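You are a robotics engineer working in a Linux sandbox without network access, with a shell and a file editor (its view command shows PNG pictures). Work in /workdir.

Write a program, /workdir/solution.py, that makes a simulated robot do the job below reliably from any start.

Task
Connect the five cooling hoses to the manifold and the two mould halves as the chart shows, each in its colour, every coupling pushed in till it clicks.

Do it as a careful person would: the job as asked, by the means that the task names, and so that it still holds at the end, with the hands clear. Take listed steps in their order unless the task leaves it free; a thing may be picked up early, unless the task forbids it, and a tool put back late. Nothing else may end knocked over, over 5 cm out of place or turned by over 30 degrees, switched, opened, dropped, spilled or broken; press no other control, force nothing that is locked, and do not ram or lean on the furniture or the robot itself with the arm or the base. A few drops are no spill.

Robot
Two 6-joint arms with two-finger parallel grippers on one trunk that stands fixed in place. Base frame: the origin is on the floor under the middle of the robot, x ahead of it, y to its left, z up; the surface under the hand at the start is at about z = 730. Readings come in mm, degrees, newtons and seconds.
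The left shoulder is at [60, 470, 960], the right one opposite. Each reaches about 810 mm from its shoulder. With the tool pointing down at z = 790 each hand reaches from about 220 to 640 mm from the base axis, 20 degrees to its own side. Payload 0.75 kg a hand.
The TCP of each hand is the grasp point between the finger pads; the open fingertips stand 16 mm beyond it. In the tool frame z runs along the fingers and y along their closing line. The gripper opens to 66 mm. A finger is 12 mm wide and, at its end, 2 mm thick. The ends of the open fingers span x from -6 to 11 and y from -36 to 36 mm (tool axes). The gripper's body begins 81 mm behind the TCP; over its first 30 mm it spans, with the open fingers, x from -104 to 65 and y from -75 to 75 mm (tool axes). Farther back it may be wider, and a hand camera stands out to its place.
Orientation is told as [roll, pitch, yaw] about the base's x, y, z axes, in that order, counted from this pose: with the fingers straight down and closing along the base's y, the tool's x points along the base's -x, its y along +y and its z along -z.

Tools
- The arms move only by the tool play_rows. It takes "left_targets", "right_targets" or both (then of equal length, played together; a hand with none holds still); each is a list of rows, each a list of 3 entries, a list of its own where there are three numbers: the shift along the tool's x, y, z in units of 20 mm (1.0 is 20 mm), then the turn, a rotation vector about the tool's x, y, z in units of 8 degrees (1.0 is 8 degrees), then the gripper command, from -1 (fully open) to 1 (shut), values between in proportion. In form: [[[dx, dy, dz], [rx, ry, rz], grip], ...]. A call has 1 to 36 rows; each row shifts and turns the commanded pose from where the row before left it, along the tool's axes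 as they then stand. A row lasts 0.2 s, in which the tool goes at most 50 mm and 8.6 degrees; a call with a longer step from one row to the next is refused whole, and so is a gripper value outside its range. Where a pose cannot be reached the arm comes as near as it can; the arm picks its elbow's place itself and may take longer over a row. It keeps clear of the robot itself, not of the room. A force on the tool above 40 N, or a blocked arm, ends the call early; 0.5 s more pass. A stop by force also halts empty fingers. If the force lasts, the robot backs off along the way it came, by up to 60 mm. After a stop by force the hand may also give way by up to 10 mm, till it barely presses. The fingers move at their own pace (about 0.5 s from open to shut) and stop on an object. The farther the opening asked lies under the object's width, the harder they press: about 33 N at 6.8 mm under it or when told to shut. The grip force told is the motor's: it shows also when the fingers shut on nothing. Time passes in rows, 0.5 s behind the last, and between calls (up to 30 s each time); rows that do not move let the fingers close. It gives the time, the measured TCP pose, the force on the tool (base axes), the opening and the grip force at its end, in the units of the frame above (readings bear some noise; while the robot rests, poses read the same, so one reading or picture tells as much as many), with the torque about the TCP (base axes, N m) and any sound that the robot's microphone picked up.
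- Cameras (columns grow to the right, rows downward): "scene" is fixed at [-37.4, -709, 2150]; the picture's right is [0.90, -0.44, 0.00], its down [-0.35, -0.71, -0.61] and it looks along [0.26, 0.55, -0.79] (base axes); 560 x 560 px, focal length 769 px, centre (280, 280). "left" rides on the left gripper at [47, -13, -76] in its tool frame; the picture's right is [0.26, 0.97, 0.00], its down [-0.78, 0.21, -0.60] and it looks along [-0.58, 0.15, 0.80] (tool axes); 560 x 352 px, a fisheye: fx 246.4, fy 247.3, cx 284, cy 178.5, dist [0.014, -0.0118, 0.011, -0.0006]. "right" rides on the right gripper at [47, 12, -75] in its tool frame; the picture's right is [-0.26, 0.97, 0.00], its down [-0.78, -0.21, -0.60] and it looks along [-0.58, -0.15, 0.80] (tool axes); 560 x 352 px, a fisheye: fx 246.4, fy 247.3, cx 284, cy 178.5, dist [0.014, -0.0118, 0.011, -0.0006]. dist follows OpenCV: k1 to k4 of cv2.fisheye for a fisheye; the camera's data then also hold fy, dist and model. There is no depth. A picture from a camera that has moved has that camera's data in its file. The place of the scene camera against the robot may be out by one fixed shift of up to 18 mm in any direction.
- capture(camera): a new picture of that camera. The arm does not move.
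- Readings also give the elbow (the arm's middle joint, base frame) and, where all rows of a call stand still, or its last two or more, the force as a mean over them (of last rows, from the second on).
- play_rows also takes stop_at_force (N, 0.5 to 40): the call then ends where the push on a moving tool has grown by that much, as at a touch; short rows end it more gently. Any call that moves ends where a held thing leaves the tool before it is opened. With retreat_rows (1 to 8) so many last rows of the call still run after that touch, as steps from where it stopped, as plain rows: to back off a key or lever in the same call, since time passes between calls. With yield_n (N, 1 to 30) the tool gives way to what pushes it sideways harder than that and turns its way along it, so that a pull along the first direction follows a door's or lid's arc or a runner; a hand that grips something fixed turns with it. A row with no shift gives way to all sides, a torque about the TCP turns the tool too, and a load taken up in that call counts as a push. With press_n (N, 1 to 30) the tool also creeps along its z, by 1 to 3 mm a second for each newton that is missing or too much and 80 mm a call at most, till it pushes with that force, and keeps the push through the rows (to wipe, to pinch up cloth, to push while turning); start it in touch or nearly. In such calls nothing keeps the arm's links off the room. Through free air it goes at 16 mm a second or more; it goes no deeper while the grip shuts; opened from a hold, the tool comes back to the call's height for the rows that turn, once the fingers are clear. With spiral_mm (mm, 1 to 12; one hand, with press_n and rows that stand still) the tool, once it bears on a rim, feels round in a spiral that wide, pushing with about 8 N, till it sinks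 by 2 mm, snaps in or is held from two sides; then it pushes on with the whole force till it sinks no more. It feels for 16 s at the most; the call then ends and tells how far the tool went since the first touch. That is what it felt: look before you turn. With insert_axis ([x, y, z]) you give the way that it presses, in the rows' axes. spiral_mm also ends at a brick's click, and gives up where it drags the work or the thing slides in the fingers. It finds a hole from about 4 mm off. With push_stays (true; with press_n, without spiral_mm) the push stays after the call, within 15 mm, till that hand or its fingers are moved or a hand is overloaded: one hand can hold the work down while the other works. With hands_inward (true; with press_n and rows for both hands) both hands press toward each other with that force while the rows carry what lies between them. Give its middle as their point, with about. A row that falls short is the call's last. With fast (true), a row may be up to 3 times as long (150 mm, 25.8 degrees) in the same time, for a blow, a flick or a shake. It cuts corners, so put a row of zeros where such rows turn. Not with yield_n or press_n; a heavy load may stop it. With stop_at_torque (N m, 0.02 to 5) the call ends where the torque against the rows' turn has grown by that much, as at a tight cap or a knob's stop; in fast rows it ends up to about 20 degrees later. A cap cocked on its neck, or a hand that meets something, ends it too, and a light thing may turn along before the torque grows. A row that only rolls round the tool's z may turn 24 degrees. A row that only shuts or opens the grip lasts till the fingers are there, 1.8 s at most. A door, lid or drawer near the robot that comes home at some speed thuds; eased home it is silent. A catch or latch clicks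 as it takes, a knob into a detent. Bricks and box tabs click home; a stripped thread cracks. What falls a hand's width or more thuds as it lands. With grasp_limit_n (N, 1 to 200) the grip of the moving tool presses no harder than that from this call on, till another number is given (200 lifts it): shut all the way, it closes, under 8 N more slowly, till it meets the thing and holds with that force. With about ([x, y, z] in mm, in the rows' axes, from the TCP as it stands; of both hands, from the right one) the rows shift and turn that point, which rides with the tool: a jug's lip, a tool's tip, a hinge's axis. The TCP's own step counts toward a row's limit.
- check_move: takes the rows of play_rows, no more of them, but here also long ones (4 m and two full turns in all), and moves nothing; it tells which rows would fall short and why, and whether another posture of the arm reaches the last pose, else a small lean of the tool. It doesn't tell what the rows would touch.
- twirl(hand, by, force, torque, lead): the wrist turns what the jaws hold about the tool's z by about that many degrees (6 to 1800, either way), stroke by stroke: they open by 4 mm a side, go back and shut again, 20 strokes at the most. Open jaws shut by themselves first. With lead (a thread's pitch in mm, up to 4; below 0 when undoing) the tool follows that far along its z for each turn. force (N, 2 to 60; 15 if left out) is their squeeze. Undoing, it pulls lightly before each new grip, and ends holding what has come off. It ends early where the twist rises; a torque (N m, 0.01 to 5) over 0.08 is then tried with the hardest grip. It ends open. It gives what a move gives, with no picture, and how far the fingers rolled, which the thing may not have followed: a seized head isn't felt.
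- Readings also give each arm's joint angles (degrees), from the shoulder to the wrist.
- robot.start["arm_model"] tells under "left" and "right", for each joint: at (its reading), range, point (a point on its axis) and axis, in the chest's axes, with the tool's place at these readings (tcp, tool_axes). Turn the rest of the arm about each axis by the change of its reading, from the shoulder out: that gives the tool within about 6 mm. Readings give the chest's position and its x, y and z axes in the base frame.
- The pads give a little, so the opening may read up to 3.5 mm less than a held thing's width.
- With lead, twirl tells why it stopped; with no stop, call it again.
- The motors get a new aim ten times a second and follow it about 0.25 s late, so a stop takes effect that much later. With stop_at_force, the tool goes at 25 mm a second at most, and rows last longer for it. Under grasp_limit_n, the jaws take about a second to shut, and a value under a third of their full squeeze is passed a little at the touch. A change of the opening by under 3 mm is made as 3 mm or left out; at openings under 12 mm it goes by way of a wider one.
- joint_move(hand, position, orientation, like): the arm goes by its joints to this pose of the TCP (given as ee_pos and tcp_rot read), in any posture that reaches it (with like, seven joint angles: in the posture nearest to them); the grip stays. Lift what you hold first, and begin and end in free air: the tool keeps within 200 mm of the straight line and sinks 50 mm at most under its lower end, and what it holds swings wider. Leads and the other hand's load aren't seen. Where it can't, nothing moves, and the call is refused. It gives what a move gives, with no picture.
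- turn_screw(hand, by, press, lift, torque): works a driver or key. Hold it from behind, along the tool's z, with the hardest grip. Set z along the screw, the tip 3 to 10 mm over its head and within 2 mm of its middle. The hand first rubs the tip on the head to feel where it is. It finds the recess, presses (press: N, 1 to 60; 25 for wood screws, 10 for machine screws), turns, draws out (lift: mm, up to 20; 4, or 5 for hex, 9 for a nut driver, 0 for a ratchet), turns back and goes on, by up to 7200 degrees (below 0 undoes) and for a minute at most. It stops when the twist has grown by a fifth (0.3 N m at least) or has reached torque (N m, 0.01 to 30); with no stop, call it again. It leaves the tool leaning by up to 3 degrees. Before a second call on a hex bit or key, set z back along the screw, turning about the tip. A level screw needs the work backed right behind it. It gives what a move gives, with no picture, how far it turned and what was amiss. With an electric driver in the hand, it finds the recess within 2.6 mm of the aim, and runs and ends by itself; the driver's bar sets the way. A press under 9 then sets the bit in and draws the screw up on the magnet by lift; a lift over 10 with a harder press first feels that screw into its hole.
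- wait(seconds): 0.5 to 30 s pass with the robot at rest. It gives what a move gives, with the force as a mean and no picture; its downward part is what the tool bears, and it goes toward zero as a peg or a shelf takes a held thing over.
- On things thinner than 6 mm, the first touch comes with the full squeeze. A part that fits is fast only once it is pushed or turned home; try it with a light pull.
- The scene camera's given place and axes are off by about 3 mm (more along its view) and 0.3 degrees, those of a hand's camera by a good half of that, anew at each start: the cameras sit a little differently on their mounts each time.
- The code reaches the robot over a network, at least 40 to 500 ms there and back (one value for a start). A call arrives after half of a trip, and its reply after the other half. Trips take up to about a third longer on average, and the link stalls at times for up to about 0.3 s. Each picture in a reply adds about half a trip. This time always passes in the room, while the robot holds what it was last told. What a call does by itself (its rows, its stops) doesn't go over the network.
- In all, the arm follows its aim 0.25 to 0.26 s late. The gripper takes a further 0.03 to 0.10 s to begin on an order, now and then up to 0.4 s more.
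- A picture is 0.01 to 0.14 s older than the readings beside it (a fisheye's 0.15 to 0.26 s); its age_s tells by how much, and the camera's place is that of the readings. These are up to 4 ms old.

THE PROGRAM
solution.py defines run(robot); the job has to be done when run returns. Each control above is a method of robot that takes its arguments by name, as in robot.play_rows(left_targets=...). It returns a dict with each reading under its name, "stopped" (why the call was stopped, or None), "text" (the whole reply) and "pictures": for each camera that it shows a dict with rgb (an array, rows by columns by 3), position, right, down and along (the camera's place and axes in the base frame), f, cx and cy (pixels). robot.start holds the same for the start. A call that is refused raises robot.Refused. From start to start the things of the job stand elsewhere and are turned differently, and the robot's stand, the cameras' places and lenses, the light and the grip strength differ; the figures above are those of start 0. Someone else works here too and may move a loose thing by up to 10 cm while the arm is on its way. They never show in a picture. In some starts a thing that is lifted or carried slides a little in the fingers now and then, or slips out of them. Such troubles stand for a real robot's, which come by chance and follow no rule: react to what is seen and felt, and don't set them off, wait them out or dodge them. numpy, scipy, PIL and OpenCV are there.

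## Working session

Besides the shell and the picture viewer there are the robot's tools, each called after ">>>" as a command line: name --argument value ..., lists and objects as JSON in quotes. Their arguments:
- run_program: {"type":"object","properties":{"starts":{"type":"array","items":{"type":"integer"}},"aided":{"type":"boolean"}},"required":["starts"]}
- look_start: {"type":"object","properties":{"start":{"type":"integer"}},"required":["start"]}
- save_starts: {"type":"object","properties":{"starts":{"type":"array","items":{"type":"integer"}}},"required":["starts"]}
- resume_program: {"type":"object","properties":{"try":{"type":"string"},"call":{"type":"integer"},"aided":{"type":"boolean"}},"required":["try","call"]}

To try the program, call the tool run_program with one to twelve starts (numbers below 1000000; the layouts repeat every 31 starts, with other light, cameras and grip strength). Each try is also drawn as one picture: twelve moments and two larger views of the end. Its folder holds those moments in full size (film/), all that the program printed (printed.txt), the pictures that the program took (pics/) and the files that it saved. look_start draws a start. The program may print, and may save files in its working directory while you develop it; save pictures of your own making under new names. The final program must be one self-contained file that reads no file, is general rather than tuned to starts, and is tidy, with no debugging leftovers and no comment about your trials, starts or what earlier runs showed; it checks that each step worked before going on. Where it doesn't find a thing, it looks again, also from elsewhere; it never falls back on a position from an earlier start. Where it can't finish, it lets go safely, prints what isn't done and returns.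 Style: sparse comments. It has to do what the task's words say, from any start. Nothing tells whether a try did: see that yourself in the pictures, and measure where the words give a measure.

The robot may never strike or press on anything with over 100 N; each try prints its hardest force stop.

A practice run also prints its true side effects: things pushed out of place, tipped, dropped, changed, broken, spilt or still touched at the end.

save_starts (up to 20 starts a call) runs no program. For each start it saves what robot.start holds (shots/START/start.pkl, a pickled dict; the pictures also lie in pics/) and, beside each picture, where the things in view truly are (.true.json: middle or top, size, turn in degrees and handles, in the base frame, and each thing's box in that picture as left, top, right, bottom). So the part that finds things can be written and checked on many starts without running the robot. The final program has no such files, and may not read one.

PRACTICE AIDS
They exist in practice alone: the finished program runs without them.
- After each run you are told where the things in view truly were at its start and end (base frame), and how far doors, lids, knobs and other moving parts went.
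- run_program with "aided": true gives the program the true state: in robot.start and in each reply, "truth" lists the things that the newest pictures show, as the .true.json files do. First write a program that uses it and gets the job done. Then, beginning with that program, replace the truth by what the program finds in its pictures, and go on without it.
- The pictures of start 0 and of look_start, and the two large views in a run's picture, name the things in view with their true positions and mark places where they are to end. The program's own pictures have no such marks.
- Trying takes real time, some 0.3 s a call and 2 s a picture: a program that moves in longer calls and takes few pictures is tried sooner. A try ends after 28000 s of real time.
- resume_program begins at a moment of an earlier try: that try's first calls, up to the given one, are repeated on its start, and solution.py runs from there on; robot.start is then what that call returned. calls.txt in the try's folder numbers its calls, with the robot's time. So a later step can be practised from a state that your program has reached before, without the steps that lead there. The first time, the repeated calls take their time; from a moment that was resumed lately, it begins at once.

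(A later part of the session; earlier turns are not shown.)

```bash
cd /workdir && cat old/e5.py | head -40; cat runs/008_start1/out.txt runs/008_start1/printed.txt 2>/dev/null | head -50; cat old/e6.py | head -50; cat runs/010_start1/out.txt runs/010_start1/printed.txt 2>/dev/null| head -60
```

```text
def run(robot):
    x=X(robot,row(509,424)); h='left'
    try:
        x.survey()
        x.move('right',[330,-60,930],rpy(50,0,0)@rot([0,0,np.radians(-90)]))
        x.move(h,[340,200,880],rpy(0,0,90)); x.cap('right'); x.cap('scene')
        x.jaws(h,16); x.cap('right'); x.cap('scene')
        x.move(h,[340,200,880],rpy(0,0,0)); x.cap('right'); x.cap('scene')
        x.move(h,[340,200,880],rpy(0,0,-90)); x.cap('right'); x.cap('scene')
        x.move('right',[280,-330,980],rpy(0,0,0))
        x.jaws(h,66)
        for p,a in (([380,400,1000],(0,10,0)),([400,250,1000],(0,0,0)),([300,400,950],(0,25,0)),([330,200,950],(-10,25,0))):
            x.move(h,p,rpy(*a)); x.cap(h)
        x.move(h,[200,480,1080],rpy(0,0,0)); x.cap('scene')
    finally: x.save()
1 rel [-10   0   0] -> l [462.3 381.5 776. ] [ -0.3 -24.7   0.9] lag [  2.3   2.2 -11.7] F [4.2, -1.1, -5.3] w 14.3 33.2  {'stops so far': '1, the hardest at 48 N'}
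2 rel [0 1 9] -> l [461.9 381.3 783.9] [ -0.3 -24.6   0.6] lag [  2.6   3.4 -10.7] F [4.5, -2.3, -5.1] w 14.3 32.6  {'stops so far': '1, the hardest at 48 N'}
3 rel [5 0 0] -> l [462.  380.7 784.4] [ -0.2 -24.2   0.4] lag [  7.5   3.9 -11.2] F [-3.1, 0.3, -2.2] w 14.3 33.5  {'stops so far': '1, the hardest at 48 N'}
4 rel [5 0 0] -> l [468.8 379.6 788.6] [ -0.4 -24.8   0.3] lag [  5.7   5.  -15.4] F [-4.3, 0.8, -0.5] w 14.3 32.6  {'stops so far': '1, the hardest at 48 N'}
    [(array([478., 380., 775.]), 94.0, 89)]
6 rel [2 0 0] -> l [471.4 379.5 789.2] [ -0.4 -24.9   0.3] lag [  5.1   5.1 -16. ] F [-4.6, -0.1, 1.9] w 14.3 33.5  {'stops so far': '1, the hardest at 48 N'}
7 rel [2 0 0] -> l [473.1 380.3 789.2] [ -0.4 -24.8   0.3] lag [  5.4   4.3 -16. ] F [-5.6, -0.1, 1.4] w 14.3 32.7  {'stops so far': '1, the hardest at 48 N'}
8 rel [2 0 0] -> l [474.8 379.7 788.8] [ -0.4 -24.8   0.3] lag [  5.7   4.9 -15.5] F [-4.4, -0.3, 0.2] w 14.3 33.1  {'stops so far': '1, the hardest at 48 N'}
9 rel [2 0 0] -> l [475.1 379.5 788.5] [ -0.3 -24.6   0.3] lag [  7.4   5.1 -15.2] F [-9.4, -0.1, 3.2] w 14.3 33.3  {'stops so far': '1, the hardest at 48 N'}
    [(array([484., 380., 775.]), 95.0, 89)]
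11 rel [2.  0.  0.5] -> l [476.7 378.4 788.9] [ -0.3 -24.5  -0.1] lag [  7.8   6.2 -15.1] F [-9.8, -0.9, 4.1] w 14.3 33.5  {'stops so far': '1, the hardest at 48 N'}
12 rel [2.  0.  0.5] -> l [478.1 378.5 789.2] [ -0.3 -24.4  -0.1] lag [  8.4   6.1 -14.9] F [-10.3, 0.0, 4.6] w 14.3 32.7  {'stops so far': '1, the hardest at 48 N'}
13 rel [2.  0.  0.5] -> l [478.4 378.1 789.2] [ -0.2 -24.3  -0.1] lag [ 10.1   6.4 -14.4] F [-11.8, 1.1, 5.5] w 14.3 33.4  {'stops so far': '1, the hardest at 48 N'}
14 rel [2.  0.  0.5] -> l [479.2 378.3 789.2] [ -0.1 -24.1  -0.1] lag [ 11.3   6.2 -13.9] F [-13.3, 1.1, 5.5] w 14.3 32.9  {'stops so far': '1, the hardest at 48 N'}
    [(array([487., 378., 776.]), 96.0, 88)]
16 push [2.8 0.1 2.1] -> l [481.8 378.3 789.3] [ -0.1 -24.5  -0.5] lag [ 11.5   6.4 -11.8] F [-8.0, -1.0, 1.3] w 14.3 32.9  {'stops so far': '1, the hardest at 48 N'}
17 push [2.8 0.1 2.2] -> l [482.5 378.  789.1] [ -0.2 -24.4  -0.4] lag [13.6  6.7 -9.5] F [-7.0, -2.0, 0.7] w 14.3 33.2  {'stops so far': '1, the hardest at 48 N'}
18 push [2.8 0.1 2.2] -> l [482.8 378.2 789. ] [  0.  -24.5  -0.6] lag [16.2  6.7 -7.2] F [-11.7, 0.8, 0.9] w 14.3 32.6  {'stops so far': '1, the hardest at 48 N'}
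19 push [2.8 0.1 2.2] -> l [483.  378.2 789.1] [ -0.1 -24.5  -0.5] lag [18.8  6.9 -5.2] F [-14.3, 1.0, 0.7] w 14.3 32.9  {'stops so far': '1, the hardest at 48 N'}
    [(array([491., 378., 776.]), 94.0, 89)]
21 push [2.8 0.1 2.2] -> l [483.5 378.2 789.1] [  0.  -24.6  -0.5] lag [21.1  7.  -3. ] F [-17.3, 1.0, 0.9] w 14.3 32.5  {'stops so far': '1, the hardest at 48 N'}
22 push [2.8 0.1 2.2] -> l [483.8 378.2 789.1] [  0.  -24.6  -0.5] lag [23.6  7.1 -0.8] F [-17.9, -0.2, 0.1] w 14.3 33.6  {'stops so far': '1, the hardest at 48 N'}
23 push [2.8 0.1 2.2] -> l [484.4 378.5 789.3] [  0.  -24.6  -0.6] lag [25.8  6.9  1.1] F [-16.4, -1.0, 0.2] w 14.3 32.9  {'stops so far': '1, the hardest at 48 N'}
24 push [2.8 0.1 2.2] -> l [484.6 378.5 789.4] [ -0.2 -24.5  -0.6] lag [28.4  7.1  3.2] F [-25.4, 2.4, -1.0] w 14.3 33.2  {'stops so far': '1, the hardest at 48 N'}
    [(array([493., 378., 776.]), 95.0, 88)]
26 push [2.8 0.1 2.2] -> l [486.5 377.9 789.5] [ -0.2 -24.8  -0.3] lag [29.4  7.8  5.3] F [-18.8, 0.3, -4.7] w 14.3 33.3  {'stops so far': '1, the hardest at 48 N'}
27 push [2.8 0.1 2.2] -> l [488.7 378.1 790.1] [ -0.4 -24.9  -0.2] lag [30.1  7.7  6.8] F [-21.6, 0.8, -5.3] w 14.3 33.1  {'heard': 'snap', 'stops so far': '1, the hardest at 48 N'}
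28 push [2.8 0.2 2.2] -> l [488.9 378.  789.8] [  0.  -25.1  -0.4] lag [32.6  8.   9.3] F [-24.1, -0.1, -0.3] w 14.3 33.0  {'stops so far': '1, the hardest at 48 N'}
29 push [2.8 0.1 2.2] -> l [489.  378.  789.8] [  0.  -25.1  -0.5] lag [35.3  8.1 11.5] F [-26.2, -0.3, -1.9] w 14.3 32.8  {'stops so far': '1, the hardest at 48 N'}
    [(array([497., 378., 776.]), 99.0, 87)]
clock: 118.0
left_ee_pos: [490.0, 375.5, 787.8]
left_tcp_rot: [1.3, -25.1, -3.4]
left_contact_force: [-26.2, -0.3, -1.9]
left_ft_torque: [0.15, 0.36, 0.13]
left_gripper_width: 14.3
left_finger_force: 32.8
left_joint angles: [15.3, 24.4, 0.0, 118.8, -27.0, 14.0, 37.1]
left_elbow: [232.0, 423.0, 1208.9]
right_ee_pos: [274.2, -329.0, 977.1]
right_tcp_rot: [1.9, 1.5, -4.0]
right_contact_force: [-0.5, 0.1, -0.5]
right_ft_torque: [0.0, -0.01, 0.0]
right_gripper_width: 66.0
right_finger_force: 0.0
right_joint angles: [31.5, -16.9, 0.0, 123.9, 2.6, 73.2, 34.7]
right_elbow: [34.1, -486.0, 1264.2]
left joints allow a turn about the tool's z of: [210.0, -140.0]
chest position: [-0.3, -0.1, 960.1]
chest axes: [[1.0, 0.0, 0.0005], [0.0, 1.0, 0.0], [-0.0005, 0.0, 1.0]]
def run(robot):
    x=X(robot,row(509,424)); h='left'
    try:
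        x.survey()
        x.move('right',[250,-450,1050],rpy(0,0,0))
        P=[290,560,930]
        for w in (66,24):
            x.jaws(h,w)
            for yaw in (-48,42,132):
                x.move(h,P,rpy(0,0,yaw),hold=3); x.cap('scene')
            x.move(h,P,rpy(0,0,42))
        x.jaws(h,66)
        for p,a in (([300,450,950],(0,15,0)),([380,430,900],(0,5,0)),([500,400,950],(0,0,0)),([480,200,950],(0,-5,0)),([250,300,950],(0,25,0))):
            x.move(h,p,rpy(*a),hold=3); x.cap(h)
        x.move(h,[250,480,1080],rpy(0,0,0)); h='right'
        for p,a in (([300,-100,950],(0,15,0)),([420,-100,900],(0,-5,0)),([480,-50,950],(0,-5,0)),([300,-300,950],(0,10,0))):
            x.move(h,p,rpy(*a),hold=3); x.cap(h)
    finally: x.save()
1 move [ 280. -330.  980.] [0. 0. 0.] -> r [ 278.6 -326.9  980.2] [ 0.8 -0.1  0.1] lag [ 1.4 -3.1 -0.2] F [5.7, 3.3, -0.2] w 66.0 0.1  
2 move [399. 344. 900.] [ 0. -5.  0.] -> l [396.  343.  901.1] [ 0.1 -4.4 -0.4] lag [ 3.   1.  -1.1] F [-3.3, 1.0, 1.6] w 66.0 0.0  
4 move [439. 294. 850.] [-10. -30.  -0.] -> l [443.7 294.6 854.4] [ -9.7 -30.3  -0.1] lag [-4.7 -0.6 -4.4] F [1.2, -0.5, 2.9] w 66.0 0.1  
6 move [379. 194. 870.] [-15. -25. -25.] -> l [377.1 198.3 862.3] [-14.6 -24.1 -24.7] lag [ 1.9 -4.3  7.7] F [-1.7, 0.6, -2.8] w 66.0 0.0  
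8 move [449. 164. 850.] [-20. -25.   0.] -> l [447.6 167.4 848.1] [-19.4 -24.6   0.1] lag [ 1.4 -3.4  1.9] F [-4.4, 4.7, 0.9] w 66.0 0.0  
10 move [399. 394. 860.] [  0. -20. -40.] -> l [399.7 391.4 857.7] [ -0.6 -19.7 -40. ] lag [-0.7  2.6  2.3] F [5.6, -1.9, -1.1] w 66.0 0.0  
calib left [-0.4 -0.5  0.3  1.1  0.1  1.2] n 30 mad 0.42256092717741467
12 move [280. 430. 980.] [0. 0. 0.] -> l [277.2 430.7 975.6] [0.1 0.8 0.1] lag [ 2.8 -0.8  4.4] F [0.2, 1.7, -3.2] w 66.0 0.1  
13 move [379. -76. 900.] [10. -5.  0.] -> r [378.2 -80.  901.4] [10.2 -5.   0. ] lag [ 0.8  4.  -1.4] F [-3.6, -5.1, 0.9] w 66.0 0.0  
15 move [439. -26. 850.] [ 20. -30.   0.] -> r [443.4 -27.7 858.1] [ 21.2 -30.3  -1. ] lag [-4.4  1.7 -8.1] F [1.0, 1.0, 3.5] w 66.0 0.0  
17 move [379.  44. 870.] [ 25. -25.  25.] -> r [379.7  39.5 871.9] [ 25.3 -25.1  24.5] lag [-0.7  4.5 -1.9] F [-5.2, -7.6, 1.2] w 66.0 0.0  
19 move [439.  24. 850.] [ 25. -25.  -0.] -> r [435.4  23.2 851.1] [ 25.3 -24.8   0.4] lag [ 3.6  0.8 -1.1] F [-6.3, -8.1, 1.3] w 66.0 0.1  
21 move [ 399. -116.  860.] [  0. -20.  40.] -> r [ 397.7 -114.1  854.4] [  0.6 -19.8  39.6] lag [ 1.3 -1.9  5.6] F [4.6, 6.0, -3.0] w 66.0 0.0  
calib right [ 0.6  0.1 -0.1 -1.5 -0.8 -3.4] n 28 mad 0.3266722281361467
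23 move [ 280. -330.  980.] [0. 0. 0.] -> r [ 279.4 -327.9  977.4] [ 1.  -0.2  0.5] lag [ 0.5 -2.1  2.6] F [4.4, 3.3, 1.1] w 66.0 0.0  
24 move [ 250. -450. 1050.] [0. 0. 0.] -> r [ 245.1 -451.  1041.7] [ 1.2  0.8 -0.2] lag [4.8 0.8 8.2] F [0.8, 1.7, -3.2] w 66.0 0.0  
25 jaws 66 -> l [278.3 430.1 978. ] [-0.   0.4  0. ] lag [ 1.7 -0.1  2. ] F [1.1, 0.3, -2.1] w 66.0 0.0  
26 move [290. 560. 930.] [  0.   0. -48.] -> l [289.1 555.2 931.1] [ -0.1  -0.5 -48.1] lag [ 0.9  4.8 -1.1] F [-1.2, -1.1, 1.8] w 66.0 0.1  
28 move [290. 560. 930.] [ 0.  0. 42.] -> l [289.4 557.4 928.5] [-0.3  0.4 41.5] lag [0.6 2.6 1.5] F [-0.6, -0.4, -1.1] w 66.0 0.1  
30 move [290. 560. 930.] [  0.   0. 132.] -> l [289.2 557.3 928.4] [  0.7   0.3 131.7] lag [0.8 2.7 1.7] F [-1.6, -0.1, -1.3] w 66.0 0.1  
32 move [290. 560. 930.] [ 0.  0. 42.] -> l [289.8 557.8 928.5] [-0.3  0.4 42.5] lag [0.2 2.2 1.5] F [-0.4, -0.5, -1.8] w 66.0 0.1  
33 jaws 24 -> l [290.3 557.5 928.5] [-0.4  0.3 42. ] lag [-0.3  2.5  1.6] F [1.1, 0.7, -0.1] w 23.9 0.1  
34 move [290. 560. 930.] [  0.   0. -48.] -> l [290.5 557.6 928.4] [ -0.3  -0.5 -48. ] lag [-0.5  2.4  1.7] F [-0.6, -0.9, -0.1] w 23.9 0.1  
36 move [290. 560. 930.] [ 0.  0. 42.] -> l [289.9 557.1 928.6] [-0.5  0.6 41.2] lag [0.1 2.9 1.5] F [-0.7, -0.7, -0.7] w 23.9 0.1  
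38 move [290. 560. 930.] [  0.   0. 132.] -> l [290.3 558.4 928.6] [  0.4   0.3 132. ] lag [-0.3  1.6  1.5] F [-0.2, 0.1, 0.1] w 23.9 0.0  
40 move [290. 560. 930.] [ 0.  0. 42.] -> l [290.1 558.  928.7] [-0.4  0.4 42.1] lag [-0.1  2.   1.4] F [-0.7, -0.6, 0.1] w 23.9 0.0  
41 jaws 66 -> l [290.6 558.1 928.7] [-0.5  0.3 42.1] lag [-0.6  1.9  1.4] F [2.5, 0.3, -0.4] w 66.0 0.0  
42 move [300. 450. 950.] [ 0. 15.  0.] -> l [298.6 450.1 949. ] [-0.2 15.3  0.2] lag [ 1.4 -0.1  1. ] F [-4.4, -0.2, -1.4] w 66.0 0.1  
44 move [380. 430. 900.] [0. 5. 0.] -> l [378.4 430.5 899.2] [-0.2  5.5 -0.2] lag [ 1.6 -0.5  0.8] F [-3.6, 1.2, -0.3] w 66.0 0.1  
46 move [500. 400. 950.] [0. 0. 0.] -> l [499.1 403.7 948.7] [-0.3  0.6  0.1] lag [ 0.9 -3.7  1.3] F [-6.5, 1.0, -1.9] w 66.0 0.1  
48 move [480. 200. 950.] [ 0. -5.  0.] -> l [478.5 201.3 947.8] [ 0.4 -4.4 -0.3] lag [ 1.5 -1.3  2.2] F [-7.5, 4.7, -1.3] w 66.0 0.1  
50 move [250. 300. 950.] [ 0. 25.  0.] -> l [251.5 298.9 948.5] [ 0.5 25.  -0. ] lag [-1.5  1.2  1.5] F [4.1, -3.3, -1.7] w 66.0 0.0  
52 move [ 250.  480. 1080.] [0. 0. 0.] -> l [ 250.1  479.1 1077.2] [-0.5  0.6 -0.1] lag [-0.1  0.9  2.8] F [0.6, -1.1, -3.3] w 66.0 0.2  
53 move [ 300. -100.  950.] [ 0. 15.  0.] -> r [ 300.1 -102.4  952.4] [ 0.3 14.8  0. ] lag [-0.1  2.4 -2.4] F [-5.5, -6.4, -1.6] w 66.0 0.0  
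55 move [ 420. -100.  900.] [ 0. -5.  0.] -> r [ 415.4 -102.4  902.2] [ 0.5 -4.5 -0.1] lag [ 4.6  2.3 -2.3] F [-4.8, -6.1, -0.8] w 66.0 0.0  
IK miss 6.498885230794348
57 move [480. -50. 950.] [ 0. -5.  0.] -> r [470.6 -56.7 941.5] [-0.5 -3.9  0.2] lag [ 3.   0.  -0.8] F [-9.5, -10.0, -2.5] w 66.0 0.1  
59 move [ 300. -300.  950.] [ 0. 10.  0.] -> r [ 299.6 -299.6  949.1] [ 0.7 10.  -0.1] lag [ 0.4 -0.4  0.8] F [4.9, 4.3, 0.0] w 66.0 0.0  
```

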